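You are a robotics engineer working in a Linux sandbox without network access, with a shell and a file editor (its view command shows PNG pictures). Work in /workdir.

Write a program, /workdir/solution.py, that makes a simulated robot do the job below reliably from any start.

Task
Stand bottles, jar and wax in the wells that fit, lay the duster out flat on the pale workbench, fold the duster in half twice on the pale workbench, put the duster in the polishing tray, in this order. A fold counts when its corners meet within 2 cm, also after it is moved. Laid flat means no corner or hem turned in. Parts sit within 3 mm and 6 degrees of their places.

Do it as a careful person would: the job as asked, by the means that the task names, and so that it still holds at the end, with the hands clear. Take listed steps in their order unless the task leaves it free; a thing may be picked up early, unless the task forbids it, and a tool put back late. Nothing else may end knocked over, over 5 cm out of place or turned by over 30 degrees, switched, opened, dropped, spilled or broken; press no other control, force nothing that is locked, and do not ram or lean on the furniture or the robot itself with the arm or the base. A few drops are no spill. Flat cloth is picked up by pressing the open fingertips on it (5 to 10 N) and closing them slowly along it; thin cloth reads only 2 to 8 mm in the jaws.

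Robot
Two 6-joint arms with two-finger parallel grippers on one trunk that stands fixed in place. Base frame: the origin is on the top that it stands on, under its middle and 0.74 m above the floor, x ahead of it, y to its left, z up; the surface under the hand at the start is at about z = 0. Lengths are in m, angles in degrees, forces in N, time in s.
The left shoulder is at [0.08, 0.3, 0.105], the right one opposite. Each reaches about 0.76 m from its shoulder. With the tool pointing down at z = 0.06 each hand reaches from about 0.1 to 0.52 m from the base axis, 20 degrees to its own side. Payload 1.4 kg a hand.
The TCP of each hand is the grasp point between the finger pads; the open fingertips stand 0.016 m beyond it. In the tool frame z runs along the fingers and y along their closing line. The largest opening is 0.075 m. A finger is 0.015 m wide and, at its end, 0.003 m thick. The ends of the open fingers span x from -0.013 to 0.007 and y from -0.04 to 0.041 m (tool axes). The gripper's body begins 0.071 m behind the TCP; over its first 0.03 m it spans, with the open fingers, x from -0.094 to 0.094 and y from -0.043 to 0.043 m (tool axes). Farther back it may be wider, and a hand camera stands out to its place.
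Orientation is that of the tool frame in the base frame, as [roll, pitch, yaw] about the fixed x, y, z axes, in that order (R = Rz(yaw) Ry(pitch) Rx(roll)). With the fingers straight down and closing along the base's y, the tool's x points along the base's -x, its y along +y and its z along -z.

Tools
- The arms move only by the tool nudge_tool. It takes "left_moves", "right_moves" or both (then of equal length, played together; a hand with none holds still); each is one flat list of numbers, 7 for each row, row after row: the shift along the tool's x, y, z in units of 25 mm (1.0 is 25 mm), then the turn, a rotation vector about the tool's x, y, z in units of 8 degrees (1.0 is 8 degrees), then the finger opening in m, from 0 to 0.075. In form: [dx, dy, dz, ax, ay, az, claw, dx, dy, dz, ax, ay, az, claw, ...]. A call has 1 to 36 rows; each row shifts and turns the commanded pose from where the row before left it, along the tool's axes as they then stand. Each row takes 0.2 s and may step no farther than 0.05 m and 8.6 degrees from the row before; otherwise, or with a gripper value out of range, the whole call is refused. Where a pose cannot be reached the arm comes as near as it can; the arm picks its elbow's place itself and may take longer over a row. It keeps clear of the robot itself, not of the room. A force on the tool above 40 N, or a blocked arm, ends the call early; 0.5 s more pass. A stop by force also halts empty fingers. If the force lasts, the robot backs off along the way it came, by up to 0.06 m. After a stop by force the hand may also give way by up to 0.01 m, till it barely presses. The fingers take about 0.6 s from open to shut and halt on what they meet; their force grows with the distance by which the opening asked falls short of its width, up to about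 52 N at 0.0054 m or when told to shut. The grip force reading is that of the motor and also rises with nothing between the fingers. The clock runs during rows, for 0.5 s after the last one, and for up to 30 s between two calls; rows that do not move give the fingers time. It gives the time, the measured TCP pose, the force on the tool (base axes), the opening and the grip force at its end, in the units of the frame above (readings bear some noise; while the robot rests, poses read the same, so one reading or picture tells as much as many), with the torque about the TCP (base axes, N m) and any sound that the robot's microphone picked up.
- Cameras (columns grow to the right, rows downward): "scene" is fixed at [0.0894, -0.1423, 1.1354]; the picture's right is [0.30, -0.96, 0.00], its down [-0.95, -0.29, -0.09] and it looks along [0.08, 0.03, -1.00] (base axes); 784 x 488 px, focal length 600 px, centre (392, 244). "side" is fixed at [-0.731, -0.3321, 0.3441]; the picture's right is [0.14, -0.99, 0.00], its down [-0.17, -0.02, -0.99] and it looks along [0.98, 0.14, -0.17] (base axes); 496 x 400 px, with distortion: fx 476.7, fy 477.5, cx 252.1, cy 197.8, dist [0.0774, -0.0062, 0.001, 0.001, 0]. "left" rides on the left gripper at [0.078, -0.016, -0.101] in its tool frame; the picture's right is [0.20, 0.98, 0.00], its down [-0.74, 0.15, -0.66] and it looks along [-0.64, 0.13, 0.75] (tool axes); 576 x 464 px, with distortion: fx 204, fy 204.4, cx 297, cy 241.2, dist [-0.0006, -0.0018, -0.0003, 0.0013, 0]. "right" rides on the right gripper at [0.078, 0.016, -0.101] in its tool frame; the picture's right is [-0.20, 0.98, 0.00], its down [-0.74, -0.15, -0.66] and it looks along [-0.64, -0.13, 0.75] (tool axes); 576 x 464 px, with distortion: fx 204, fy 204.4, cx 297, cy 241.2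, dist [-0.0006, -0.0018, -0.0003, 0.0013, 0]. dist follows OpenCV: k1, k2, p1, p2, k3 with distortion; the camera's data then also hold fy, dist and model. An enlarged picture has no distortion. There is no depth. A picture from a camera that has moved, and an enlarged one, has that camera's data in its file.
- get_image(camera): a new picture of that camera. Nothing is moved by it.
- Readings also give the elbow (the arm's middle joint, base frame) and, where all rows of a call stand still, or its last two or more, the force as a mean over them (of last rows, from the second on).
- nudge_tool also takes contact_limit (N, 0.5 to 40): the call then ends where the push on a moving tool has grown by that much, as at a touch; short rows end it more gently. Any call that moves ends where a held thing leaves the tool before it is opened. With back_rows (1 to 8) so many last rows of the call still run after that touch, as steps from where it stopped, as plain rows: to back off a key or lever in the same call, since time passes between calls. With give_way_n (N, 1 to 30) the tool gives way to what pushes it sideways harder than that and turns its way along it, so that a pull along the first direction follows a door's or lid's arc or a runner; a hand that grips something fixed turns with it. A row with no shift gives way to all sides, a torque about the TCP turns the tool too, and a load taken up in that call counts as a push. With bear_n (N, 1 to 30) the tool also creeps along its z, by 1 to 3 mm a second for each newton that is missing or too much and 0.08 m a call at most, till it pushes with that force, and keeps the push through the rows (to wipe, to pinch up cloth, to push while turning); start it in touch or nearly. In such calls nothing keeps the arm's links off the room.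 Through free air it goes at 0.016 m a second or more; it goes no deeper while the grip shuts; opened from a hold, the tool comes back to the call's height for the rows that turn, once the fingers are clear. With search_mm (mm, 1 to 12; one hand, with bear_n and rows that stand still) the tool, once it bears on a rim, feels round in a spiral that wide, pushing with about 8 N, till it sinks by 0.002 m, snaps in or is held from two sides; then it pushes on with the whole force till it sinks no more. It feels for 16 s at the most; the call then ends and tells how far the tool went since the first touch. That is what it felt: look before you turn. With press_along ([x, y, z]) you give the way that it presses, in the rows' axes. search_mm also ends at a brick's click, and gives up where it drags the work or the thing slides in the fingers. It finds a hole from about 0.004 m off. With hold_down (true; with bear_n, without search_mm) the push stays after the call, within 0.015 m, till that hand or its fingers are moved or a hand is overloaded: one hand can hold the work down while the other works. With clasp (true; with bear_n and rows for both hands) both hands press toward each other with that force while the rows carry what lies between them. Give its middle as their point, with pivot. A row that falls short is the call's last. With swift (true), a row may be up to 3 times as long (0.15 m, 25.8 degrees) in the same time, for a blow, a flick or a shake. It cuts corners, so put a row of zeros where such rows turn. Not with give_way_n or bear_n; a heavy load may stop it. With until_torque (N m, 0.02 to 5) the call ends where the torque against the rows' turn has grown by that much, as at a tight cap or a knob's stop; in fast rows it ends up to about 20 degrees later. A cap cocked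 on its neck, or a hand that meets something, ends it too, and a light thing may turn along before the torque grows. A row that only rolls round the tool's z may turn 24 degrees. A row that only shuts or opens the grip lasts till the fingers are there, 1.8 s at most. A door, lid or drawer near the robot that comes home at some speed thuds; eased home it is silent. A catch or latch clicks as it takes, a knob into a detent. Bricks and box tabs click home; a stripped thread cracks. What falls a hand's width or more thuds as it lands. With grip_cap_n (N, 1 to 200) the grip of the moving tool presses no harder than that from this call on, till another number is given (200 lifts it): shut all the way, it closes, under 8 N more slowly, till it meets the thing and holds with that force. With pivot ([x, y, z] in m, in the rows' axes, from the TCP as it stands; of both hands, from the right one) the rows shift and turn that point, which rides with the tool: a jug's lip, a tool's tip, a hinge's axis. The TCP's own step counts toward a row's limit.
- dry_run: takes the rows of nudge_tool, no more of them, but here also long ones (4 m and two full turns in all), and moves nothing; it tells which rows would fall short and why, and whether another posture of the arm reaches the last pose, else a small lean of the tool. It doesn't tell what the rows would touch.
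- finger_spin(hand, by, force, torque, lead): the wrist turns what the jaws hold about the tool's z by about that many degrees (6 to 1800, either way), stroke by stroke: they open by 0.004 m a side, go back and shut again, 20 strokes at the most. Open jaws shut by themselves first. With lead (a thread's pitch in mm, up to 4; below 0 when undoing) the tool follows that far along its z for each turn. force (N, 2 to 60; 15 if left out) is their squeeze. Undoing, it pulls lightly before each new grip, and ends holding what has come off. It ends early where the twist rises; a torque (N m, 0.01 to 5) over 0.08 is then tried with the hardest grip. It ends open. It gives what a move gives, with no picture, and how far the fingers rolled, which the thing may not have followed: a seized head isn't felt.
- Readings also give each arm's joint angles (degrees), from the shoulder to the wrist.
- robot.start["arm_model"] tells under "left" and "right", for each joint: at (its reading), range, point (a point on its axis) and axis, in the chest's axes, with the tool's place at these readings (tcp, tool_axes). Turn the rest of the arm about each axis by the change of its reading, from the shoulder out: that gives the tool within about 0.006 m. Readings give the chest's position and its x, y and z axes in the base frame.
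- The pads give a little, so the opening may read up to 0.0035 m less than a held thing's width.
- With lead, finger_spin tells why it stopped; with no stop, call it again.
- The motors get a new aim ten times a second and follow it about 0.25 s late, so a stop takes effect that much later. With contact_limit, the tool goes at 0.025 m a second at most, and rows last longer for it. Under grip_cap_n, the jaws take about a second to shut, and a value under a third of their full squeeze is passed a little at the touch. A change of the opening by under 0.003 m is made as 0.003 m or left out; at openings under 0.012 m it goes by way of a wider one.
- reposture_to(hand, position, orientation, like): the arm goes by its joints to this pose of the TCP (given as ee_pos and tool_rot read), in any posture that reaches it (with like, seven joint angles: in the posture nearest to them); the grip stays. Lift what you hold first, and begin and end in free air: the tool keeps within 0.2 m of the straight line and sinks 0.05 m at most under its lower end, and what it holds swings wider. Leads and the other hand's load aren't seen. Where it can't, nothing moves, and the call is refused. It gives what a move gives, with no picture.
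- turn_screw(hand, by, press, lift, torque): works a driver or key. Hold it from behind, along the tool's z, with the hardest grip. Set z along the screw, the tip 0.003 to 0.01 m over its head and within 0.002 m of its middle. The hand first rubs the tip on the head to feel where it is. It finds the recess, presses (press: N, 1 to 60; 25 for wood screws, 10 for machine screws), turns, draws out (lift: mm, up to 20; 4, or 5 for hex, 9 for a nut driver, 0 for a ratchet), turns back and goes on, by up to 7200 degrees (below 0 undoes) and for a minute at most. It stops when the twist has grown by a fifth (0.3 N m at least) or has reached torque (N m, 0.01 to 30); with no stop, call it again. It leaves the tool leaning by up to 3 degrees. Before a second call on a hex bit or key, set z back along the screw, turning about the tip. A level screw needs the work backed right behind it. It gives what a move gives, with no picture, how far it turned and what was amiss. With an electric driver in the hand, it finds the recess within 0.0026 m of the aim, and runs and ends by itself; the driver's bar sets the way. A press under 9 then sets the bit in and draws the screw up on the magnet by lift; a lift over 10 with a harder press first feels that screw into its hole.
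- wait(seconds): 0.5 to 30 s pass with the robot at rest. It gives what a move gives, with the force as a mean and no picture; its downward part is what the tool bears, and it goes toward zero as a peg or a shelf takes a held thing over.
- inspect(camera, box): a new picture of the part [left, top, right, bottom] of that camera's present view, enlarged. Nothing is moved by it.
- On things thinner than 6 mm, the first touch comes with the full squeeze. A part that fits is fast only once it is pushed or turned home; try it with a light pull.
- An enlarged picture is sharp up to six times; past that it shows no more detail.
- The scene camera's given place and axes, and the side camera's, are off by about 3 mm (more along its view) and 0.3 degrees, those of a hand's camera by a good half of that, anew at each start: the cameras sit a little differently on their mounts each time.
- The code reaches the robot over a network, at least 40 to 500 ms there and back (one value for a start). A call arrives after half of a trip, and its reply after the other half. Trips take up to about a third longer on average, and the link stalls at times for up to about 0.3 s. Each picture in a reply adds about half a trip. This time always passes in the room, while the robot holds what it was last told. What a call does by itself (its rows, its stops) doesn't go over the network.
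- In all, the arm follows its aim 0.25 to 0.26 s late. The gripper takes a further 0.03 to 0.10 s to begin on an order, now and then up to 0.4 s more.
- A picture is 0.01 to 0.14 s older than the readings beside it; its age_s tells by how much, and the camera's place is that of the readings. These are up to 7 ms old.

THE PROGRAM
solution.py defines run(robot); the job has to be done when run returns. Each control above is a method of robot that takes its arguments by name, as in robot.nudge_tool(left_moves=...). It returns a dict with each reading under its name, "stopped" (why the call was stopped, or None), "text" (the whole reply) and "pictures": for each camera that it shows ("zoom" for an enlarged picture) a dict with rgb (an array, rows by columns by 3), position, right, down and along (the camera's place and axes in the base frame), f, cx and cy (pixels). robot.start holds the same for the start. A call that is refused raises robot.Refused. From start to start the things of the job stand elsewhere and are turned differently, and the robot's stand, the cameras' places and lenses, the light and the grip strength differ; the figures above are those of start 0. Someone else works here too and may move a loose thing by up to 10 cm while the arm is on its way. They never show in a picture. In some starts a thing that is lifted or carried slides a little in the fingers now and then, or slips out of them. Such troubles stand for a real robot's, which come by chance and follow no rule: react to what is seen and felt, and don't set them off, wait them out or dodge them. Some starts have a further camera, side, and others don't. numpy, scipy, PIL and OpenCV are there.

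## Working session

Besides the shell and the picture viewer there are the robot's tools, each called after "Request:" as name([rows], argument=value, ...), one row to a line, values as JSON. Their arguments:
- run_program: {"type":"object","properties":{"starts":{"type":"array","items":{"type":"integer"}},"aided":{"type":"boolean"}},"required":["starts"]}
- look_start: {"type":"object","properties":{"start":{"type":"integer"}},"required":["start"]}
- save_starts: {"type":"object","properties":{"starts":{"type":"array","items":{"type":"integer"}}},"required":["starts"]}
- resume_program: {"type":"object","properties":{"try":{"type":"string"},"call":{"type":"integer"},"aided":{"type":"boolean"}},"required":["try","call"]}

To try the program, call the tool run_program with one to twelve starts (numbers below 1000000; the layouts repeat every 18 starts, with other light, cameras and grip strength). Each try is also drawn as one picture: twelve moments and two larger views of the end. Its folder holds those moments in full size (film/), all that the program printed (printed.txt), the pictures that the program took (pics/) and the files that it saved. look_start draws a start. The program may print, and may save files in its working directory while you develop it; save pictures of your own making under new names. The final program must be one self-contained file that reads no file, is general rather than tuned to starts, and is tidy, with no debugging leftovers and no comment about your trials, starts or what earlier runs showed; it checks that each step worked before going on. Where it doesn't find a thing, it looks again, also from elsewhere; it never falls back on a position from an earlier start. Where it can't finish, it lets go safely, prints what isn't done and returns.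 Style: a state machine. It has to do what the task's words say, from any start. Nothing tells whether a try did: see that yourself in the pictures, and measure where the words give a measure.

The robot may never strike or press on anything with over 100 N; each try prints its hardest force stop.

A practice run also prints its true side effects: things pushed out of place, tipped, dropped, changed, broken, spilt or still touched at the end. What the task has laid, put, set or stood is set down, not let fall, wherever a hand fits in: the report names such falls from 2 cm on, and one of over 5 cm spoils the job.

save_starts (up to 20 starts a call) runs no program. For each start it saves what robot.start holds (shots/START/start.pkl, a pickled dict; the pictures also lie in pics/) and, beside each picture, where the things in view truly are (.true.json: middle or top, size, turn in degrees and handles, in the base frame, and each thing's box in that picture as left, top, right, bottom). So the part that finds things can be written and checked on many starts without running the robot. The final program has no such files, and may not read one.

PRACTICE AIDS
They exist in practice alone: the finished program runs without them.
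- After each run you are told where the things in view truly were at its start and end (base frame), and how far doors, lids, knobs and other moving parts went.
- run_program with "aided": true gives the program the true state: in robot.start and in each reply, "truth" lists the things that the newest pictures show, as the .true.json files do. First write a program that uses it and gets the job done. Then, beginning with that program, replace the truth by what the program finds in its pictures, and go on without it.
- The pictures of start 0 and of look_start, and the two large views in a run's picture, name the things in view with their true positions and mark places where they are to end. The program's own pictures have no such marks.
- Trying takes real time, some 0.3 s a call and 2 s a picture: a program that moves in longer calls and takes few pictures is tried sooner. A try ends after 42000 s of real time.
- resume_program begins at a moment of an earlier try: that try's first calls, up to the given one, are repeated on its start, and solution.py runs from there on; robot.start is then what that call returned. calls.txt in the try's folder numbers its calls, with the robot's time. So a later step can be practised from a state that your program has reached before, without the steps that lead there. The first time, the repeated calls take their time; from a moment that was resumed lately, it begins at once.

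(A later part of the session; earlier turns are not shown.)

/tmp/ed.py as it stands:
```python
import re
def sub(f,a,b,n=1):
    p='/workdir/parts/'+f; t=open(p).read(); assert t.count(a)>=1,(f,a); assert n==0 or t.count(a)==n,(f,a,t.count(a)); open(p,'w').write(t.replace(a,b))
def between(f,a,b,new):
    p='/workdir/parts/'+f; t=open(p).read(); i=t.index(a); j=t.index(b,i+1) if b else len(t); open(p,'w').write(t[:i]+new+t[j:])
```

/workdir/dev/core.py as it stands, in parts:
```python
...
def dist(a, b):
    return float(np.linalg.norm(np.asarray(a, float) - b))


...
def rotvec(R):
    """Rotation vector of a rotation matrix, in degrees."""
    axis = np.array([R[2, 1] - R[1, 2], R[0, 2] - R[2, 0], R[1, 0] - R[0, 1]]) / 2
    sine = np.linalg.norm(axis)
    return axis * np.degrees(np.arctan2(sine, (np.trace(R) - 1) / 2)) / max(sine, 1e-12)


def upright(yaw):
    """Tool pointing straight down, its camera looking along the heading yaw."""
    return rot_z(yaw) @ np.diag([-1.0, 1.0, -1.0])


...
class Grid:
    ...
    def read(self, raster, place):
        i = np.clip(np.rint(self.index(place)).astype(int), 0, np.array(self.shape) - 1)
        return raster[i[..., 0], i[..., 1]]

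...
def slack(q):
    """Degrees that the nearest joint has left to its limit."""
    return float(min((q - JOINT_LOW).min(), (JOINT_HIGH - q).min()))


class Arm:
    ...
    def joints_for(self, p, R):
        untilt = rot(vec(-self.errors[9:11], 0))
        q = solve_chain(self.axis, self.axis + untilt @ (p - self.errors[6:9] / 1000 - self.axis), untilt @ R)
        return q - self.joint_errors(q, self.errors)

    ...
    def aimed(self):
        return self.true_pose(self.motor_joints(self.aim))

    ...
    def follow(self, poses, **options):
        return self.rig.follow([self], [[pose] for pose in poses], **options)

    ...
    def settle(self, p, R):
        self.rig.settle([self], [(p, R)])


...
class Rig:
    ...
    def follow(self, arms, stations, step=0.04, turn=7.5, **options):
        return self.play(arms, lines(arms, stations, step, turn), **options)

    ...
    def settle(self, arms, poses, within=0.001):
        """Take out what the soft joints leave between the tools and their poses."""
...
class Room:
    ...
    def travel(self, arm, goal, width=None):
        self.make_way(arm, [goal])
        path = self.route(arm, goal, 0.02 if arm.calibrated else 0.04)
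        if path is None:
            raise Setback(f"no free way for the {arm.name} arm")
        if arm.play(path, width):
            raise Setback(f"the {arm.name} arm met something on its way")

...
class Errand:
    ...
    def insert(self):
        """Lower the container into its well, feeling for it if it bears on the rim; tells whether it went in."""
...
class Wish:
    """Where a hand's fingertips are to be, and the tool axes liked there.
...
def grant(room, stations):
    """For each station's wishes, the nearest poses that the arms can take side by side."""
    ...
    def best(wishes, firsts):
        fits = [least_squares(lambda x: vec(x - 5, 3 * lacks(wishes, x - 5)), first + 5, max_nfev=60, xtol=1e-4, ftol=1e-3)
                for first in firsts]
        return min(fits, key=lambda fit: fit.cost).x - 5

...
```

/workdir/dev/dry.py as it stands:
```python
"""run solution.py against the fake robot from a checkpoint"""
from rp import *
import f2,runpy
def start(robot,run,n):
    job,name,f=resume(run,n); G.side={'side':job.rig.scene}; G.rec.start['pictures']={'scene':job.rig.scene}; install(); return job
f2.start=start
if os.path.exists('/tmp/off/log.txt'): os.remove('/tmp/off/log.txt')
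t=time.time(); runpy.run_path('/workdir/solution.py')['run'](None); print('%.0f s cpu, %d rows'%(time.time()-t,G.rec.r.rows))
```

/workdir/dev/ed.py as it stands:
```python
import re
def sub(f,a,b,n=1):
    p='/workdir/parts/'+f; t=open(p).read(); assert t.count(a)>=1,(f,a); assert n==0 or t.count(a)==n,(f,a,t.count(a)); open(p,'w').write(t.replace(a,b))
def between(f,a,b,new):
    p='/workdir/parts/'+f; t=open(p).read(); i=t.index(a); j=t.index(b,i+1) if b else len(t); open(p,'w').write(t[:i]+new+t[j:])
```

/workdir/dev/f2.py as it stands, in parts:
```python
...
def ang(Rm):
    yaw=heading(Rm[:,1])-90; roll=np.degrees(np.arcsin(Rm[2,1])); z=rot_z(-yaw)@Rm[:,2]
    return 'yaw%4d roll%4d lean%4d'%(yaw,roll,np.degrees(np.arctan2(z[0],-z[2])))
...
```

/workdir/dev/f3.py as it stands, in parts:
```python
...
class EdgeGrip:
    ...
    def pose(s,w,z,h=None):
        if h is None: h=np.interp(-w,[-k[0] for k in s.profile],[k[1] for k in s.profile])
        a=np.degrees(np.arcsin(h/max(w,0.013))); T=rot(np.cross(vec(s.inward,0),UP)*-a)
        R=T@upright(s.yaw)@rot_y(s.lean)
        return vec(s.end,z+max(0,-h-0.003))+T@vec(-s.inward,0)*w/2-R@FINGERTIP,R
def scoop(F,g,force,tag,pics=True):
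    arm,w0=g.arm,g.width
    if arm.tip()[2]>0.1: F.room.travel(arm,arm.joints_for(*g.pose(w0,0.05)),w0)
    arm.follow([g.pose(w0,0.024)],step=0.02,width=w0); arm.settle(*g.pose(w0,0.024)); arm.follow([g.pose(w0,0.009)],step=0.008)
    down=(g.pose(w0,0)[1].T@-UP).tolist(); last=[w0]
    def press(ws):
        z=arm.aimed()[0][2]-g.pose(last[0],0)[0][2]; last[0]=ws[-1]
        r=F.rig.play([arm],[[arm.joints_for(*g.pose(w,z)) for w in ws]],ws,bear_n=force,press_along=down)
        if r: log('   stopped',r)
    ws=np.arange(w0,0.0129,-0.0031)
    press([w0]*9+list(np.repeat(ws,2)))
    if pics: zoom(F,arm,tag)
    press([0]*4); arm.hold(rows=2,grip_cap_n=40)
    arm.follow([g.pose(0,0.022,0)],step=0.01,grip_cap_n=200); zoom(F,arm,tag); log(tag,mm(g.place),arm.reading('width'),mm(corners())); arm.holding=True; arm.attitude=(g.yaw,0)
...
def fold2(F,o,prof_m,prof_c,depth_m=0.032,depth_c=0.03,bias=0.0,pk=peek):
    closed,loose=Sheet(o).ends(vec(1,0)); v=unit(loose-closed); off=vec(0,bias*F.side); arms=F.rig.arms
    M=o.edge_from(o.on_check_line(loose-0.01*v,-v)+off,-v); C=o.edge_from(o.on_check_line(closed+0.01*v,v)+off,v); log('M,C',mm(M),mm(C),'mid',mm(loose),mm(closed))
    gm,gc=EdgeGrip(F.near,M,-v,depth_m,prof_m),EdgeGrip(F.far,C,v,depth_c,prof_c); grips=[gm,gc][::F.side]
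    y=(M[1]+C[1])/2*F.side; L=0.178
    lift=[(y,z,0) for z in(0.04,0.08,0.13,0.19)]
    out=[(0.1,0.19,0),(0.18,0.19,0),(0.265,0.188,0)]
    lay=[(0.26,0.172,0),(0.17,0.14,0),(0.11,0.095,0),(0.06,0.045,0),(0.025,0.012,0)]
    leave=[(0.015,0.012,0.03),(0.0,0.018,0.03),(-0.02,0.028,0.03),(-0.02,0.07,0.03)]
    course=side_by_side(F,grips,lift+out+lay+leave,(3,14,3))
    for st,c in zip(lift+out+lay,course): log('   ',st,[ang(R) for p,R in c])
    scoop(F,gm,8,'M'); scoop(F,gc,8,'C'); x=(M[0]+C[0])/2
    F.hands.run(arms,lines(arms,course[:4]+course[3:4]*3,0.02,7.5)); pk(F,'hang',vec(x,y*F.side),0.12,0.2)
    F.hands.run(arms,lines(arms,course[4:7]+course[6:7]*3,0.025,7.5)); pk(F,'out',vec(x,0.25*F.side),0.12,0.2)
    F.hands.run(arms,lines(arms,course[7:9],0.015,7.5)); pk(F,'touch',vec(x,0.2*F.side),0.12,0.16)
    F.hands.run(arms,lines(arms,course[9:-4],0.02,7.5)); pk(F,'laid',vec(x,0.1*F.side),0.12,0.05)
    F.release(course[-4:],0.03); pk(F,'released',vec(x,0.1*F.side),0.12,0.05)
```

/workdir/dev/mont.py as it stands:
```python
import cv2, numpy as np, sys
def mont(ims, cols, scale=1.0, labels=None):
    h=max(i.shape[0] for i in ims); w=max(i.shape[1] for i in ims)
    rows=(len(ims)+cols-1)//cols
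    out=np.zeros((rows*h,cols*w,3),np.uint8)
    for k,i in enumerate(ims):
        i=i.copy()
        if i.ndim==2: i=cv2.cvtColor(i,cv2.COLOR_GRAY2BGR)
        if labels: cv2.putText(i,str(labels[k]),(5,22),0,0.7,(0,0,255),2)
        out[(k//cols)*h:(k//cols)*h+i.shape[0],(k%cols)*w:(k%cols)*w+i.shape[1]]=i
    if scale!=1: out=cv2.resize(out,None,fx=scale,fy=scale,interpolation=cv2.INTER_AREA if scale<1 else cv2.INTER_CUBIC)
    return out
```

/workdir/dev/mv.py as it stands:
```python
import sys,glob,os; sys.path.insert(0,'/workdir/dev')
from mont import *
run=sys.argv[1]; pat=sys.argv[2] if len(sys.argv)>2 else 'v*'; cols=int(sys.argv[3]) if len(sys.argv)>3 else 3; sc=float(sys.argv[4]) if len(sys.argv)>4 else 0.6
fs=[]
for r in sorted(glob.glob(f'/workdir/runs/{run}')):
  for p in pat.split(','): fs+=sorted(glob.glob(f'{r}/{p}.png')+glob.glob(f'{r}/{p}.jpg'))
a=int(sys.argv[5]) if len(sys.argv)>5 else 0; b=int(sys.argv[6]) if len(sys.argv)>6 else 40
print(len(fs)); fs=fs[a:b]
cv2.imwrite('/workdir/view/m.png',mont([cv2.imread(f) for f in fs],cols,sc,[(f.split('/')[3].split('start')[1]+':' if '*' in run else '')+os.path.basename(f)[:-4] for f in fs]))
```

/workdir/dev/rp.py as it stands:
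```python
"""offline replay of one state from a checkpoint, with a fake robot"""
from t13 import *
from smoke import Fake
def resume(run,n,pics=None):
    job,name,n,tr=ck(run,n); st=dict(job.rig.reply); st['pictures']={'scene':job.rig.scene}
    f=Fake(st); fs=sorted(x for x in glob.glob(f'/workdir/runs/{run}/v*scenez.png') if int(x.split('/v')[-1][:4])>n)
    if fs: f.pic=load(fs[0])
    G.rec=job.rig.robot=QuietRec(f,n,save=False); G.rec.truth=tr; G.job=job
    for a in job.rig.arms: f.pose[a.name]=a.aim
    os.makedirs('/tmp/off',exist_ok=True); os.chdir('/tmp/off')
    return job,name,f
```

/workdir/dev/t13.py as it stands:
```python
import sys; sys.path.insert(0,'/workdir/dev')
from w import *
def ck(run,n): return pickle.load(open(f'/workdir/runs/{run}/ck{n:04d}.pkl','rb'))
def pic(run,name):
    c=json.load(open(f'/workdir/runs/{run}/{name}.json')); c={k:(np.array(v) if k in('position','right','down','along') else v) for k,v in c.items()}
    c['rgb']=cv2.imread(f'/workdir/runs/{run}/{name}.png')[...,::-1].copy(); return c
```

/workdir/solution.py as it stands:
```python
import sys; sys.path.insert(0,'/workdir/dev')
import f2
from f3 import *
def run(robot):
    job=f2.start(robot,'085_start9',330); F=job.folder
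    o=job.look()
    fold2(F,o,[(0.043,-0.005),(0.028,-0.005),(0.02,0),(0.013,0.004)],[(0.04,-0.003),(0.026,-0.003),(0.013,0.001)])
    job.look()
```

```bash
cd /workdir; cat > dev/t31.py <<'E'
from rp import *
from f3 import *
job,name,f=resume('085_start9',330); F=job.folder; print(JOINT_LOW,JOINT_HIGH,FINGERTIP)
for prof in([(0.043,-0.005),(0.028,-0.005),(0.02,0),(0.013,0.004)],[(0.043,-0.005),(0.028,-0.005),(0.02,0),(0.013,0.002)]):
 for xm,y in((0.379,0.025),(0.36,0.025),(0.36,0.05),(0.34,0.025)):
  g=EdgeGrip(F.near,vec(xm,y),vec(-1,0),0.032,prof)
  for w in(0.043,0.013):
    p,R=g.pose(w,0.003)
    for give in((3,10,3),(3,10,10),(10,3,10)):
        try:
            c=grant(F.room,[[Wish(F.far,vec(xm-0.145,y,0.02),upright(90),0,give),Wish(F.near,p+R@FINGERTIP,R,w,FIXED)]])[0]
            print(prof[-1],xm,y,w,give,ang(c[0][1]),'slack near %.0f'%slack(F.near.joints_for(p,R)))
        except Setback as e: print(prof[-1],xm,y,w,give,'no','slack near %.0f'%slack(F.near.joints_for(p,R)))
E
dev/py dev/t31.py
```

```text
[-140.  -80.   26.  -83.  -80. -113.] [140. 112. 168.  83.  80. 113.] [-0.003  0.     0.016]
(0.013, 0.004) 0.379 0.025 0.043 (3, 10, 3) yaw  84 roll  -5 lean  36 slack near 10
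(0.013, 0.004) 0.379 0.025 0.043 (3, 10, 10) yaw  84 roll -10 lean  28 slack near 10
(0.013, 0.004) 0.379 0.025 0.043 (10, 3, 10) yaw-249 roll -32 lean   3 slack near 10
(0.013, 0.004) 0.379 0.025 0.013 (3, 10, 3) yaw  67 roll -20 lean  41 slack near 38
(0.013, 0.004) 0.379 0.025 0.013 (3, 10, 10) yaw  82 roll -24 lean  21 slack near 38
(0.013, 0.004) 0.379 0.025 0.013 (10, 3, 10) yaw-259 roll -30 lean   0 slack near 38
(0.013, 0.004) 0.36 0.025 0.043 (3, 10, 3) yaw  87 roll  -2 lean  36 slack near 12
(0.013, 0.004) 0.36 0.025 0.043 (3, 10, 10) yaw  86 roll  -8 lean  24 slack near 12
(0.013, 0.004) 0.36 0.025 0.043 (10, 3, 10) yaw-255 roll -31 lean   2 slack near 12
(0.013, 0.004) 0.36 0.025 0.013 (3, 10, 3) yaw  75 roll -21 lean  25 slack near 39
(0.013, 0.004) 0.36 0.025 0.013 (3, 10, 10) yaw  85 roll -28 lean  12 slack near 39
(0.013, 0.004) 0.36 0.025 0.013 (10, 3, 10) yaw-260 roll -29 lean   0 slack near 39
(0.013, 0.004) 0.36 0.05 0.043 (3, 10, 3) yaw  87 roll  -2 lean  36 slack near 15
(0.013, 0.004) 0.36 0.05 0.043 (3, 10, 10) yaw  86 roll  -8 lean  24 slack near 15
(0.013, 0.004) 0.36 0.05 0.043 (10, 3, 10) yaw-250 roll -32 lean   2 slack near 15
(0.013, 0.004) 0.36 0.05 0.013 (3, 10, 3) yaw  73 roll -21 lean  26 slack near 41
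(0.013, 0.004) 0.36 0.05 0.013 (3, 10, 10) yaw  81 roll -22 lean  23 slack near 41
(0.013, 0.004) 0.36 0.05 0.013 (10, 3, 10) yaw-258 roll -28 lean   0 slack near 41
(0.013, 0.004) 0.34 0.025 0.043 (3, 10, 3) yaw  87 roll  -1 lean  33 slack near 15
(0.013, 0.004) 0.34 0.025 0.043 (3, 10, 10) yaw  88 roll  -5 lean  21 slack near 15
(0.013, 0.004) 0.34 0.025 0.043 (10, 3, 10) yaw-255 roll -27 lean   2 slack near 15
(0.013, 0.004) 0.34 0.025 0.013 (3, 10, 3) yaw  77 roll -20 lean  26 slack near 39
(0.013, 0.004) 0.34 0.025 0.013 (3, 10, 10) yaw  87 roll -28 lean   9 slack near 39
(0.013, 0.004) 0.34 0.025 0.013 (10, 3, 10) yaw-261 roll -28 lean   0 slack near 39
(0.013, 0.002) 0.379 0.025 0.043 (3, 10, 3) yaw  84 roll  -5 lean  36 slack near 10
(0.013, 0.002) 0.379 0.025 0.043 (3, 10, 10) yaw  84 roll -10 lean  28 slack near 10
(0.013, 0.002) 0.379 0.025 0.043 (10, 3, 10) yaw-249 roll -32 lean   3 slack near 10
(0.013, 0.002) 0.379 0.025 0.013 (3, 10, 3) yaw  88 roll -18 lean  15 slack near 29
(0.013, 0.002) 0.379 0.025 0.013 (3, 10, 10) yaw  85 roll -18 lean  16 slack near 29
(0.013, 0.002) 0.379 0.025 0.013 (10, 3, 10) yaw-259 roll -24 lean   1 slack near 29
(0.013, 0.002) 0.36 0.025 0.043 (3, 10, 3) yaw  87 roll  -2 lean  36 slack near 12
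(0.013, 0.002) 0.36 0.025 0.043 (3, 10, 10) yaw  86 roll  -8 lean  24 slack near 12
(0.013, 0.002) 0.36 0.025 0.043 (10, 3, 10) yaw-255 roll -31 lean   2 slack near 12
(0.013, 0.002) 0.36 0.025 0.013 (3, 10, 3) yaw  86 roll -16 lean  17 slack near 30
(0.013, 0.002) 0.36 0.025 0.013 (3, 10, 10) yaw  85 roll -16 lean  18 slack near 30
(0.013, 0.002) 0.36 0.025 0.013 (10, 3, 10) yaw-262 roll -24 lean   0 slack near 30
(0.013, 0.002) 0.36 0.05 0.043 (3, 10, 3) yaw  87 roll  -2 lean  36 slack near 15
(0.013, 0.002) 0.36 0.05 0.043 (3, 10, 10) yaw  86 roll  -8 lean  24 slack near 15
(0.013, 0.002) 0.36 0.05 0.043 (10, 3, 10) yaw-250 roll -32 lean   2 slack near 15
(0.013, 0.002) 0.36 0.05 0.013 (3, 10, 3) yaw  79 roll -15 lean  21 slack near 33
(0.013, 0.002) 0.36 0.05 0.013 (3, 10, 10) yaw  85 roll -19 lean  16 slack near 33
(0.013, 0.002) 0.36 0.05 0.013 (10, 3, 10) yaw-255 roll -22 lean   1 slack near 33
(0.013, 0.002) 0.34 0.025 0.043 (3, 10, 3) yaw  87 roll  -1 lean  33 slack near 15
(0.013, 0.002) 0.34 0.025 0.043 (3, 10, 10) yaw  88 roll  -5 lean  21 slack near 15
(0.013, 0.002) 0.34 0.025 0.043 (10, 3, 10) yaw-255 roll -27 lean   2 slack near 15
(0.013, 0.002) 0.34 0.025 0.013 (3, 10, 3) yaw  84 roll -14 lean  20 slack near 31
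(0.013, 0.002) 0.34 0.025 0.013 (3, 10, 10) yaw  85 roll -18 lean  14 slack near 31
(0.013, 0.002) 0.34 0.025 0.013 (10, 3, 10) yaw-262 roll -22 lean   0 slack near 31
```

```bash
cd /workdir; python3 - <<'E'
import sys; sys.path.insert(0,'dev')
from ed import *
s=open('dev/f3.py').read()
s=s.replace("    scoop(F,gm,8,'M'); scoop(F,gc,8,'C'); x=(M[0]+C[0])/2\n","    scoop(F,gc,8,'C'); step_aside(F,gc,gm); scoop(F,gm,8,'M'); x=(M[0]+C[0])/2\n")
s=s.replace("lift+out+lay+leave,(3,14,3))","lift+out+lay+leave,(3,4,14))")
s=s.replace("log('   ',st,[ang","log('   ',mm(st),[ang")
s+='''
def step_aside(F,held,nxt,give=(3,3,14)):
    arm=held.arm; best=None
    for w,z in((nxt.width,0.003),(0.013,0.003),(nxt.width,0.05)):
        p,R=nxt.pose(w,z); c=grant(F.room,[[Wish(arm,vec(held.end,0.02),upright(held.yaw),0,give),Wish(nxt.arm,p+R@FINGERTIP,R,w,FIXED)]])[0][0]
        k=np.linalg.norm(rotvec(upright(held.yaw).T@c[1]))
        if best is None or k>best[0]: best=k,c
    log('   aside',ang(best[1][1])); arm.follow([best[1]],step=0.015); arm.settle(*best[1])
'''
open('dev/f3.py','w').write(s)
E
dev/py dev/dry.py; cat /tmp/off/log.txt | cut -c1-120
```

```text
333 see [[374,205,1],[373,-152,1],[374,-155,4],[374,199,6]] 0.51 top 0.006 share 0.50 [353,176,356,176] stray 5 whole 1 
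333 M,C [379,23] [204,25] mid [379,26] [204,25]
333     [24,40,0] ['yaw -89 roll   1 lean   4', 'yaw  89 roll -16 lean  11']
333     [24,80,0] ['yaw -89 roll  11 lean   4', 'yaw  83 roll -25 lean  12']
333     [24,130,0] ['yaw -88 roll  25 lean   5', 'yaw  89 roll -44 lean   2']
333     [24,190,0] ['yaw -88 roll  16 lean  10', 'yaw  88 roll -40 lean  17']
333     [100,190,0] ['yaw -86 roll  11 lean  12', 'yaw  76 roll -37 lean  34']
333     [180,190,0] ['yaw -88 roll  10 lean  16', 'yaw  70 roll -32 lean  47']
333     [265,188,0] ['yaw -87 roll  14 lean  11', 'yaw  75 roll -13 lean  57']
333     [260,172,0] ['yaw -87 roll  14 lean  11', 'yaw  76 roll -13 lean  56']
333     [170,140,0] ['yaw -88 roll   7 lean   8', 'yaw  79 roll -16 lean  44']
333     [110,95,0] ['yaw -89 roll   3 lean   6', 'yaw  82 roll -16 lean  35']
333     [60,45,0] ['yaw -89 roll   1 lean   4', 'yaw  85 roll -14 lean  23']
333     [25,12,0] ['yaw -89 roll   0 lean   3', 'yaw  88 roll -10 lean  15']
342 C [204,25] 0.0019 [[374,205,1],[373,-152,1],[374,-155,4],[374,199,6]]Traceback (most recent call last):
  File "/workdir/dev/dry.py", line 8, in <module>
    t=time.time(); runpy.run_path('/workdir/solution.py')['run'](None); print('%.0f s cpu, %d rows'%(time.time()-t,G.rec.r.rows))
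                   ~~~~~~~~~~~~~~~~~~~~~~~~~~~~~~~~~~~~~~~~~~~~~^^^^^^
  File "/workdir/solution.py", line 7, in run
    fold2(F,o,[(0.043,-0.005),(0.028,-0.005),(0.02,0),(0.013,0.004)],[(0.04,-0.003),(0.026,-0.003),(0.013,0.001)])
    ~~~~~^^^^^^^^^^^^^^^^^^^^^^^^^^^^^^^^^^^^^^^^^^^^^^^^^^^^^^^^^^^^^^^^^^^^^^^^^^^^^^^^^^^^^^^^^^^^^^^^^^^^^^^^^
  File "/workdir/dev/f3.py", line 67, in fold2
    scoop(F,gc,8,'C'); step_aside(F,gc,gm); scoop(F,gm,8,'M'); x=(M[0]+C[0])/2
                       ~~~~~~~~~~^^^^^^^^^
  File "/workdir/dev/f3.py", line 77, in step_aside
    p,R=nxt.pose(w,z); c=grant(F.room,[[Wish(arm,vec(held.end,0.02),upright(held.yaw),0,give),Wish(nxt.arm,p+R@FINGERTIP,R,w,FIXED)]])[0][0]
                         ~~~~~^^^^^^^^^^^^^^^^^^^^^^^^^^^^^^^^^^^^^^^^^^^^^^^^^^^^^^^^^^^^^^^^^^^^^^^^^^^^^^^^^^^^^^^^^^^^^^^^^^^^^^^^
  File "/workdir/dev/core.py", line 1913, in grant
    raise Setback(f"the hands cannot get to {np.round(wishes[0].place, 2)}")
core.Setback: the hands cannot get to [0.23 0.02 0.02]
```

```bash
cd /workdir; python3 - <<'E'
s=open('dev/f3.py').read()
s=s.replace("((nxt.width,0.003),(0.013,0.003),(nxt.width,0.05))","((nxt.width,0.003),(0.013,0.003),(nxt.width,0.018))")
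s=s.replace("""    if arm.tip()[2]>0.1: F.room.travel(arm,arm.joints_for(*g.pose(w0,0.05)),w0)
    arm.follow([g.pose(w0,0.024)],step=0.02,width=w0); arm.settle(*g.pose(w0,0.024)); arm.follow([g.pose(w0,0.009)],step=0.008)
    down=(g.pose(w0,0)""","""    if arm.tip()[2]>0.1 or dist(arm.tip()[:2],g.end)>0.06:
        other=F.rig.other(arm); p,R=g.pose(w0,0); at=(p+R@FINGERTIP)[:2]; nb=[Wish(other,other.tip(),other.aimed()[1],give=FIXED)] if other.holding else []
        way=[c[0] for c in grant(F.room,[[Wish(arm,vec(at+[0,arm.side*y],z),R,w0,FREE),*nb] for y,z in([(0,0.05),(0.03,0.07),(0.08,0.09)] if nb else [(0,0.065)])])][::-1]
        F.room.travel(arm,arm.joints_for(*way[0]),w0); arm.follow(way[1:]+[g.pose(w0,0.02)],step=0.015)
    else: arm.follow([g.pose(w0,0.02)],step=0.02,width=w0)
    arm.settle(*g.pose(w0,0.02)); arm.follow([g.pose(w0,0.009)],step=0.008)
    down=(g.pose(w0,0)""")
open('dev/f3.py','w').write(s)
E
dev/py dev/dry.py; cat /tmp/off/log.txt | cut -c1-120 | tail -12
```

```text
22 s cpu, 310 rows
333     [25,12,0] ['yaw -89 roll   0 lean   3', 'yaw  88 roll -10 lean  15']
342 C [204,25] 0.0019 [[374,205,1],[373,-152,1],[374,-155,4],[374,199,6]]
342    aside yaw-269 roll -43 lean   8
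352 M [379,23] 0.0019 [[374,205,1],[373,-152,1],[374,-155,4],[374,199,6]]
354   hang [0.0019, 0.0019] ['[349,24,190]', '[232,24,190]'] [[374,205,1],[373,-152,1],[374,-155,4],[374,199,6]] [357, 3
356   out [0.0019, 0.0019] ['[349,265,188]', '[232,265,188]'] [[374,205,1],[373,-152,1],[374,-155,4],[374,199,6]] [357, 
358   touch [0.0019, 0.0019] ['[349,170,140]', '[232,170,140]'] [[374,205,1],[373,-152,1],[374,-155,4],[374,199,6]] [357
360   laid [0.0019, 0.0019] ['[349,25,12]', '[232,25,12]'] [[374,205,1],[373,-152,1],[374,-155,4],[374,199,6]] [357, 360
361   laid [0.0019, 0.0019] ['[349,25,12]', '[232,25,12]'] [[374,205,1],[373,-152,1],[374,-155,4],[374,199,6]] [357, 360
363   released [np.float64(0.03), np.float64(0.03)] ['[349,-20,70]', '[232,-20,70]'] [[374,205,1],[373,-152,1],[374,-155
364   released [0.03, 0.03] ['[349,-20,70]', '[232,-20,70]'] [[374,205,1],[373,-152,1],[374,-155,4],[374,199,6]] [357, 3
367 see [[374,205,1],[373,-152,1],[374,-155,4],[374,199,6]] 0.51 top 0.006 share 0.50 [353,176,356,176] stray 4 whole 1 
```

Request:
resume_program(try="085_start9", call=330, aided=true)

```text
start 9: the program ran to its end; ended at 721 s after 43 calls; force stops 0; side effects: none; picture: runs/096_start9/film.png
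truly, at the start (base frame, m): polishing tray middle [0.243, -0.012, 0.014], turned 29.0 degrees; shellac bottle middle [0.284, 0.028, 0.054], turned 29.0 degrees; oil bottle middle [0.244, -0.119, 0.046], turned 29.0 degrees; pumice jar middle [0.323, -0.065, 0.034], turned 29.0 degrees; wax stick middle [0.201, -0.029, 0.044], turned 29.0 degrees; duster middle [0.294, 0.571, 0.017], its own corners [[0.241, 0.458, 0.001], [0.215, 0.587, 0.001], [0.411, 0.645, 0.001], [0.406, 0.59, 0.001]], 27% lying open; pale workbench top [0.16, 0.345, 0.0], turned -90.0 degrees; polishing tray top [0.26, -0.043, 0.006], turned 29.0 degrees
truly, at the end (base frame, m): polishing tray middle [0.279, -0.295, 0.014], turned 90.0 degrees; shellac bottle middle [0.162, -0.38, 0.054], turned 61.0 degrees; oil bottle middle [0.162, -0.325, 0.046], turned 78.0 degrees; pumice jar middle [0.162, -0.265, 0.034], turned 86.0 degrees; wax stick middle [0.162, -0.205, 0.044], turned 97.0 degrees; duster middle [0.254, 0.109, 0.01], its own corners [[0.234, 0.241, 0.001], [0.21, 0.133, 0.001], [0.36, 0.167, 0.001], [0.348, 0.19, 0.002]], 30% lying open; pale workbench top [0.16, 0.345, 0.0], turned -90.0 degrees; polishing tray top [0.315, -0.295, 0.006], turned 90.0 degrees
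```

```bash
cd /workdir; grep -v '\[.yaw' runs/096_start9/log.txt | cut -c1-200; python3 dev/mv.py 096_start9 'z*,v*side*,o*' 4 0.8
```

```text
333 see [[374,205,1],[373,-152,1],[374,-155,4],[374,199,6]] 0.51 top 0.006 share 0.50 [176,356,176,354] stray 4 whole 1 [357, 360, 7, 4, 351, 354]
333 M,C [379,23] [204,25] mid [379,26] [204,25]
345 C [204,25] 0.0016 [[371,205,1],[372,-153,1],[373,-155,4],[371,199,5]]
345    aside yaw-269 roll -43 lean   8
358 M [379,23] 0.0016 [[372,202,1],[374,-142,1],[379,-138,2],[375,182,5]]
360   hang [0.0016, 0.0016] ['[350,24,181]', '[231,24,192]'] [[213,85,1],[230,-33,1],[367,-22,34],[343,57,22]] [119, 190, 134, 141, 145, 83]
362   out [0.0016, 0.0016] ['[350,264,178]', '[234,263,192]'] [[204,267,1],[256,214,1],[373,226,28],[325,310,22]] [74, 175, 130, 120, 120, 96]
364   touch [0.0016, 0.0016] ['[350,170,131]', '[233,171,143]'] [[203,291,1],[241,191,1],[372,185,1],[336,255,1]] [106, 199, 137, 131, 114, 78]
366   laid [0.0016, 0.0016] ['[348,25,4]', '[234,27,16]'] [[234,241,1],[210,133,1],[360,167,1],[348,190,1]] [110, 146, 124, 153, 149, 25]
367   laid [0.0016, 0.0016] ['[348,25,4]', '[234,27,16]'] [[234,241,1],[210,133,1],[360,167,1],[348,190,2]] [110, 146, 124, 153, 149, 25]
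369   released [0.0294, 0.0301] ['[349,-21,59]', '[231,-20,71]'] [[234,241,1],[210,133,1],[360,167,1],[348,190,2]] [110, 146, 124, 153, 149, 25]
370   released [0.0294, 0.0301] ['[349,-21,59]', '[231,-20,71]'] [[234,241,1],[210,133,1],[360,167,1],[348,190,2]] [110, 146, 124, 153, 149, 25]
373 see [[234,241,1],[210,133,1],[360,167,1],[348,190,2]] 0.3 top 0.037 share 0.28 [164,167,266,237] stray 85 whole 1 [110, 146, 124, 153, 149, 25]
13
```

View /workdir/view/m.png

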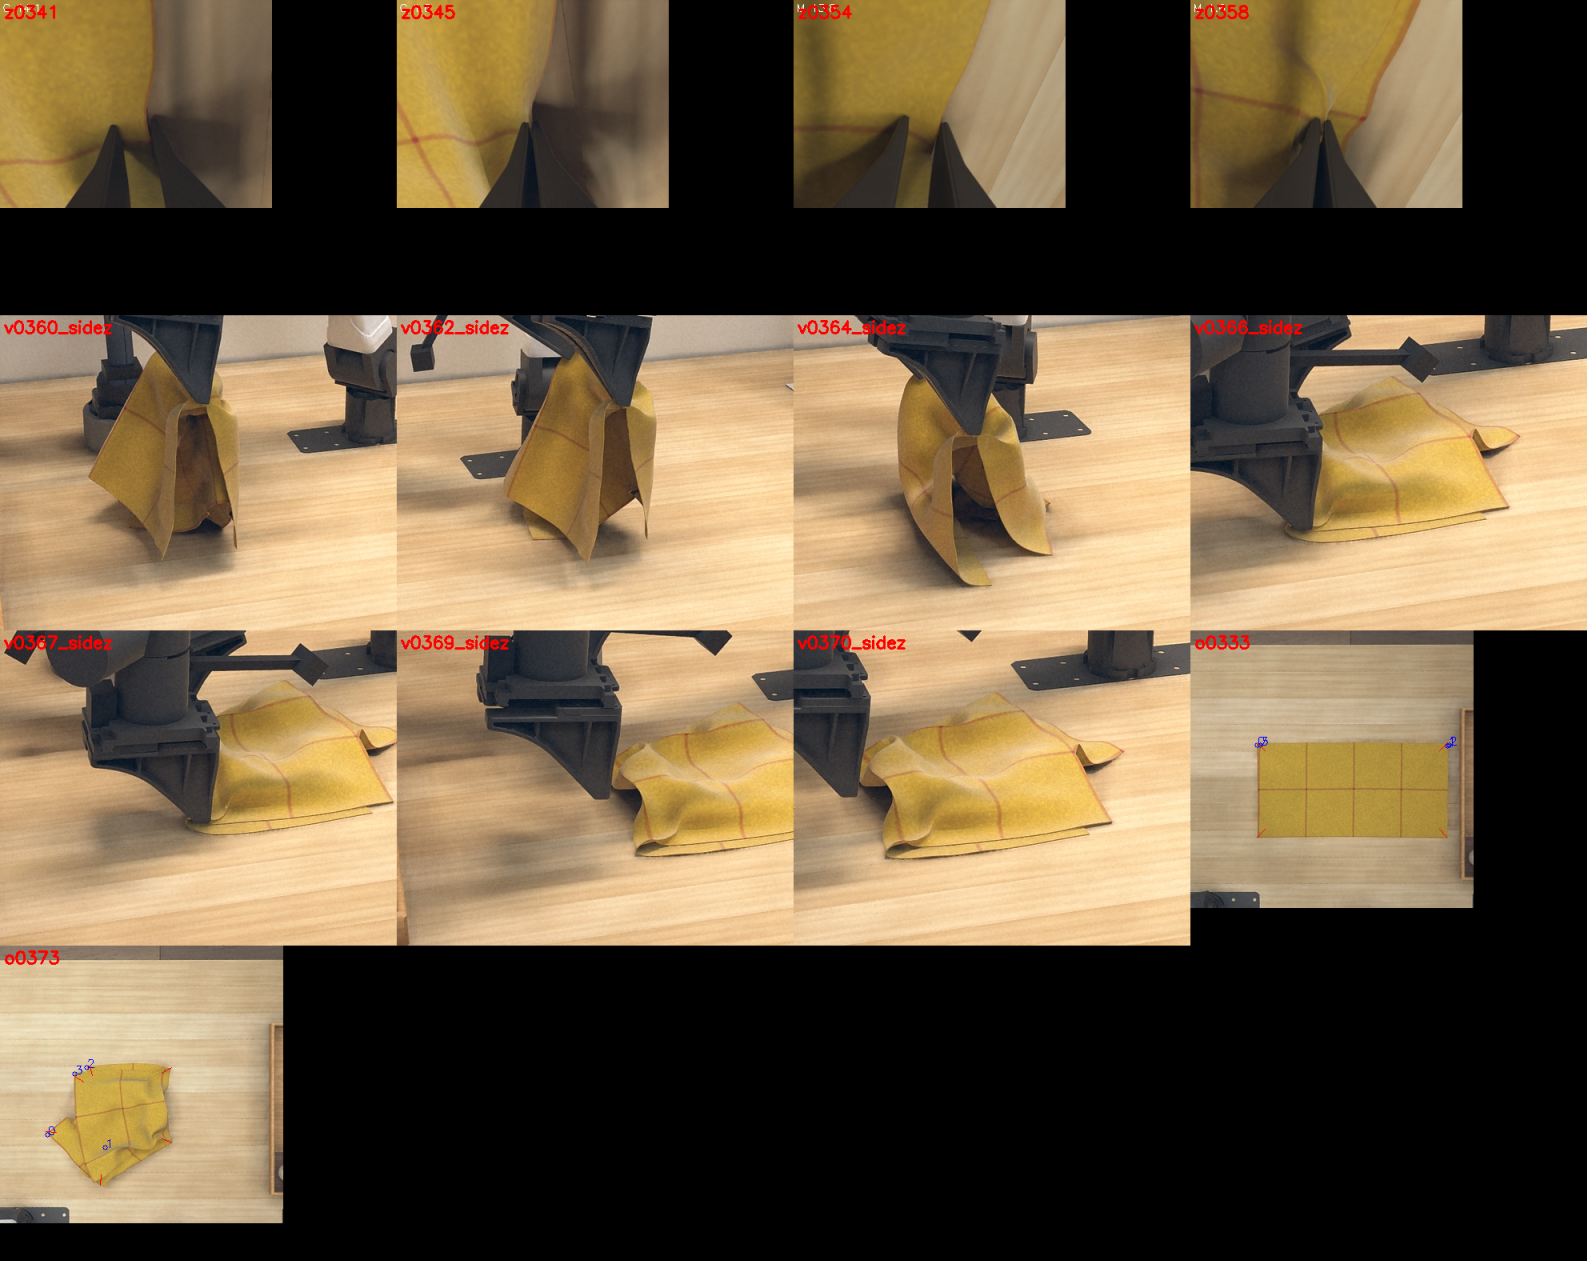

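```bash
cd /workdir; for r in 087 088 089 090 091 092 093; do echo "## $r"; grep -v 'gaps\|^$' runs/${r}_start*/log.txt | grep 'stroke\|shut\|raised\|hang\|see\|ruck\|laid\|out \|touch' | cut -c1-175 | head -24; done 2>/dev/null | head -120
```

```text
## 087
333 see [[374,205,1],[373,-152,1],[374,-155,4],[374,199,6]] 0.51 top 0.006 share 0.50 [176,356,176,353] stray 5 whole 1 [357, 360, 7, 4, 351, 354]
342     stroke w 0.0458 z 7 len [321,317] d [0,6] [-1,2]
346     stroke w 0.0403 z 7 len [277,271] d [0,8] [-2,2]
350     shut w 0.0032 z 7 len [258,234] d [-5,25] [-2,1]
377     stroke w 0.0432 z 5 len [285,301] d [9,-6] [1,10]
381     stroke w 0.0384 z 4 len [249,265] d [8,-6] [-1,10]
385     shut w 0.0102 z 3 len [235,249] d [8,-5] [-1,9]
412     stroke w 0.0461 z 7 len [218,239] d [1,7] [-2,28]
416     stroke w 0.0406 z 6 len [203,222] d [2,7] [-2,26]
420     shut w 0.0032 z 7 len [175,181] d [1,18] [-8,24]
447     stroke w 0.0307 z 3 len [181,183] d [-1,18] [-8,20]
451     shut w 0.0032 z 3 len [176,173] d [-1,23] [-14,20]
470 see [[385,209,1],[424,6,1],[436,-48,5],[388,190,6]] 0.44 top 0.031 share 0.42 [354,185,274,177] stray 53 whole 1 [206, 262, 19, 55, 187, 242]
## 088
333 see [[374,205,1],[373,-152,1],[374,-155,4],[374,199,6]] 0.51 top 0.006 share 0.50 [176,356,176,354] stray 4 whole 1 [357, 360, 7, 4, 351, 354]
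340     stroke w 0.0432 z 0 len [320,315] d [0,7] [-2,2]
345     stroke w 0.0179 z 0 len [258,248] d [-1,10] [-3,0]
347     raised w 0.0173 z 16 len [259,250] d [-1,10] [-2,1]
351     shut w 0.0106 z 18 len [261,251] d [-1,11] [-2,1]
## 089
333 see [[374,205,1],[373,-152,1],[374,-155,4],[374,199,6]] 0.51 top 0.006 share 0.50 [176,356,176,354] stray 4 whole 1 [357, 360, 7, 4, 351, 354]
339     stroke w 0.0432 z 1 len [321,315] d [0,7] [-2,1]
344     stroke w 0.0208 z 0 len [261,254] d [1,9] [-3,2]
349     shut w 0.0029 z 17 len [265,259] d [1,8] [-2,2]
363     stroke w 0.0029 z 28 len [269,265] d [2,8] [-1,4]
368     shut w 0.0029 z 28 len [269,264] d [2,8] [-1,3]
370   hang [0.0029, 0.0022] ['[361,25,176]', '[224,25,169]'] [[367,24,20],[346,18,25],[356,3,30],[365,31,32]] [22, 25, 14, 18, 24, 29]
372   out [0.0029, 0.0022] ['[360,263,169]', '[224,263,166]'] [[367,250,15],[366,250,19],[381,241,26],[369,261,25]] [4, 19, 15, 18, 12, 23]
374   touch [0.0029, 0.0022] ['[361,167,130]', '[223,168,123]'] [[377,212,1],[372,204,1],[382,192,1],[377,209,3]] [9, 20, 3, 15, 7, 17]
376   laid [0.0029, 0.0022] ['[360,25,19]', '[224,32,15]'] [[389,156,1],[385,146,1],[394,137,1],[388,153,7]] [10, 19, 6, 12, 9, 18]
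381 see [[390,156,1],[385,146,1],[394,137,1],[389,153,7]] 0.26 top 0.027 share 0.24 [169,174,184,174] stray 10 whole 1 [11, 19, 6, 12, 10, 17]
## 090
333 see [[374,205,1],[373,-152,1],[374,-155,4],[374,199,6]] 0.51 top 0.006 share 0.50 [176,356,176,354] stray 4 whole 1 [357, 360, 7, 4, 351, 354]
354   ruck [0.0032, 0.0198] ['[361,34,17]', '[281,-219,202]'] [[399,158,1],[400,-99,1],[403,-101,4],[399,142,6]] [257, 259, 16, 4, 241, 243]
384   ruck [0.0032, 0.0102] ['[362,34,27]', '[225,30,19]'] [[383,160,1],[383,-104,1],[386,-107,2],[385,139,3]] [264, 267, 21, 4, 243, 246]
388   laid [0.0029, 0.0102] ['[361,25,19]', '[226,27,11]'] [[373,163,5],[369,157,3],[378,144,1],[373,142,8]] [7, 20, 21, 15, 16, 8]
394 see [[370,164,5],[367,158,3],[376,145,1],[371,144,8]] 0.26 top 0.031 share 0.24 [175,181,191,160] stray 13 whole 1 [7, 20, 20, 15, 15, 8]
402 see [[382,201,4],[377,197,3],[383,184,1],[388,181,8]] 0.26 top 0.028 share 0.24 [180,194,153,174] stray 12 whole 1 [6, 17, 21, 14, 20, 9]
## 091
333 see [[374,205,1],[373,-152,1],[374,-155,4],[374,199,6]] 0.51 top 0.006 share 0.50 [176,356,176,354] stray 5 whole 1 [357, 360, 7, 4, 351, 354]
340     stroke w 0.0326 z 0 len [341,320] d [-4,13] [-9,-8]
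345     stroke w 0.0211 z 0 len [301,260] d [-5,22] [-14,-19]
350   ruck [0.0022, 0.0198] ['[361,26,17]', '[282,-219,202]'] [[391,178,1],[388,-124,1],[402,-106,3],[396,156,3]] [302, 284, 22, 22, 280, 262]
361     stroke w 0.0022 z 26 len [306,268] d [-6,22] [-17,-16]
366   ruck [0.0022, 0.0026] ['[361,25,26]', '[225,26,19]'] [[367,176,1],[361,-132,1],[379,-116,3],[373,156,5]] [308, 292, 21, 24, 288, 272]
373   laid [0.0022, 0.0026] ['[362,25,18]', '[225,29,13]'] [[368,183,1],[340,165,1],[382,158,1],[376,163,4]] [33, 28, 21, 42, 36, 8]
379 see [[368,184,1],[340,165,1],[382,158,1],[376,164,5]] 0.26 top 0.029 share 0.25 [172,191,183,169] stray 17 whole 1 [33, 29, 21, 42, 36, 9]
410 see [[368,184,1],[340,165,1],[382,158,1],[376,164,5]] 0.26 top 0.029 share 0.25 [172,191,183,169] stray 17 whole 1 [33, 29, 21, 42, 36, 9]
418     stroke w 0.0064 z 3 len [19,4] d [-8,20] [-42,5]
430     stroke w 0.0022 z 25 len [18,7] d [-5,19] [-40,8]
436   laid [0.0022, 0.0029] ['[382,-226,29]', '[254,-224,19]'] [[399,-77,7],[391,-77,7],[415,-100,7],[405,-94,12]] [8, 28, 18, 33, 22, 12]
450   XX Setback('not seen standing: pumice jar, shellac bottle, oil bottle') < find_containers < return_tray
461   XX Setback('not seen standing: pumice jar, shellac bottle, oil bottle') < find_containers < return_tray
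472   XX Setback('not seen standing: pumice jar, shellac bottle, oil bottle') < find_containers < return_tray
## 092
333 see [[374,205,1],[373,-152,1],[374,-155,4],[374,199,6]] 0.51 top 0.006 share 0.50 [176,356,176,354] stray 5 whole 1 [357, 360, 7, 4, 351, 354]
341     stroke w 0.0198 z 200 len [349,346] d [-1,6] [-1,3]
346     stroke w 0.0198 z 200 len [332,328] d [-2,6] [-1,2]
351   ruck [0.0198, 0.0026] ['[290,340,200]', '[226,24,18]'] [[336,193,1],[340,-140,1],[340,-142,4],[337,187,6]] [333, 335, 7, 3, 327, 329]
361     stroke w 0.0208 z 0 len [291,278] d [-2,13] [-3,0]
366   ruck [0.0029, 0.0026] ['[362,25,17]', '[227,24,25]'] [[357,176,1],[347,-118,1],[349,-119,3],[360,164,4]] [294, 295, 12, 3, 282, 283]
373   laid [0.0029, 0.0026] ['[361,29,13]', '[225,26,16]'] [[366,180,1],[369,169,1],[374,162,1],[369,169,6]] [11, 19, 12, 8, 5, 9]
378 see [[366,182,1],[369,170,1],[374,163,1],[369,170,7]] 0.27 top 0.018 share 0.25 [171,178,180,177] stray 8 whole 1 [12, 20, 13, 8, 6, 10]
407 see [[366,182,1],[369,170,1],[374,163,1],[369,170,7]] 0.27 top 0.018 share 0.25 [170,178,180,177] stray 8 whole 1 [12, 20, 13, 8, 6, 10]
413     stroke w 0.0029 z 9 len [8,6] d [0,8] [-4,6]
426     stroke w 0.0029 z 26 len [3,3] d [0,6] [-5,6]
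432   laid [0.0029, 0.0029] ['[383,-219,31]', '[254,-218,21]'] [[414,-92,10],[413,-92,9],[418,-95,7],[413,-96,14]] [1, 5, 5, 6, 6, 8]
438 see [[414,-92,10],[413,-92,9],[418,-95,7],[413,-96,14]] 0.26 top 0.02 share 0.25 [173,177,180,179] stray 5 whole 1 [1, 5, 5, 6, 6, 8]
455 see [[360,-100,11],[359,-99,10],[358,-105,7],[356,-100,14]] 0.27 top 0.019 share 0.25 [175,177,181,178] stray 5 whole 1 [1, 6, 5, 6, 5, 8]
## 093
runs/093_start0/log.txt:130    ! stopped in row 3 (left hand): the force on the tool changed by as much as was asked; the commanded pose now lies on the row's line, as far alo
runs/093_start0/log.txt:132    ! the left tool went since the first touch: [-0.0041, -0.0017, -0.0142] | stopped in row 5 (left hand): it sank and bears again, or is held from
runs/093_start10/log.txt:84    ! stopped in row 4 (right hand): the force on the tool changed by as much as was asked; the commanded pose now lies on the row's line, as far al
runs/093_start10/log.txt:86    ! the right tool went since the first touch: [0.0038, 0.0048, -0.0145] | stopped in row 5 (right hand): it sank and bears again, or is held from
runs/093_start10/log.txt:110    ! stopped in row 4 (right hand): the force on the tool changed by as much as was asked; the commanded pose now lies on the row's line, as far a
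runs/093_start10/log.txt:112    ! the right tool went since the first touch: [-0.0006, 0.002, -0.0146] | stopped in row 5 (right hand): it sank and bears again, or is held fro
runs/093_start13/log.txt:109    ! stopped in row 3 (right hand): the force on the tool changed by as much as was asked; the commanded pose now lies on the row's line, as far a
runs/093_start13/log.txt:111    ! the right tool went since the first touch: [0.0026, 0.0013, -0.0138] | stopped in row 5 (right hand): it sank and bears again, or is held fro
runs/093_start17/log.txt:105    ! stopped in row 4 (right hand): the force on the tool changed by as much as was asked; the commanded pose now lies on the row's line, as far a
runs/093_start17/log.txt:107    ! the right tool went since the first touch: [-0.0018, 0.0015, -0.0138] | stopped in row 5 (right hand): it sank and bears again, or is held fr
runs/093_start17/log.txt:130    ! stopped in row 4 (left hand): the force on the tool changed by as much as was asked; the commanded pose now lies on the row's line, as far al
runs/093_start2/log.txt:107    ! stopped in row 4 (left hand): the force on the tool changed by as much as was asked; the commanded pose now lies on the row's line, as far alo
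runs/093_start2/log.txt:109    ! the left tool went since the first touch: [0.0011, 0.0017, 0.0012]
runs/093_start2/log.txt:135    ! stopped in row 4 (left hand): the force on the tool changed by as much as was asked; the commanded pose now lies on the row's line, as far alo
runs/093_start2/log.txt:137    ! the left tool went since the first touch: [-0.0051, 0.0027, -0.0144] | stopped in row 5 (left hand): it sank and bears again, or is held from 
runs/093_start2/log.txt:166    ! stopped in row 4 (left hand): the force on the tool changed by as much as was asked; the commanded pose now lies on the row's line, as far alo
runs/093_start2/log.txt:168    ! the left tool went since the first touch: [-0.0041, -0.0005, -0.0147] | stopped in row 5 (left hand): it sank and bears again, or is held from
runs/093_start4/log.txt:111    ! stopped in row 4 (left hand): the force on the tool changed by as much as was asked; the commanded pose now lies on the row's line, as far alo
runs/093_start4/log.txt:113    ! the left tool went since the first touch: [-0.0064, -0.0028, -0.0006]
runs/093_start4/log.txt:114    ! the left tool went since the first touch: [0.0009, 0.0012, -0.0004]
runs/093_start4/log.txt:118    ! stopped in row 6 (left hand): the force on the tool changed by as much as was asked; the commanded pose now lies on the row's line, as far alo
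runs/093_start5/log.txt:164    ! stopped in row 4 (right hand): the force on the tool changed by as much as was asked; the commanded pose now lies on the row's line, as far al
runs/093_start5/log.txt:166    ! the right tool went since the first touch: [-0.005, -0.0019, -0.0035]
runs/093_start5/log.txt:167    ! the right tool went since the first touch: [0.0017, 0.0018, 0.0]
```

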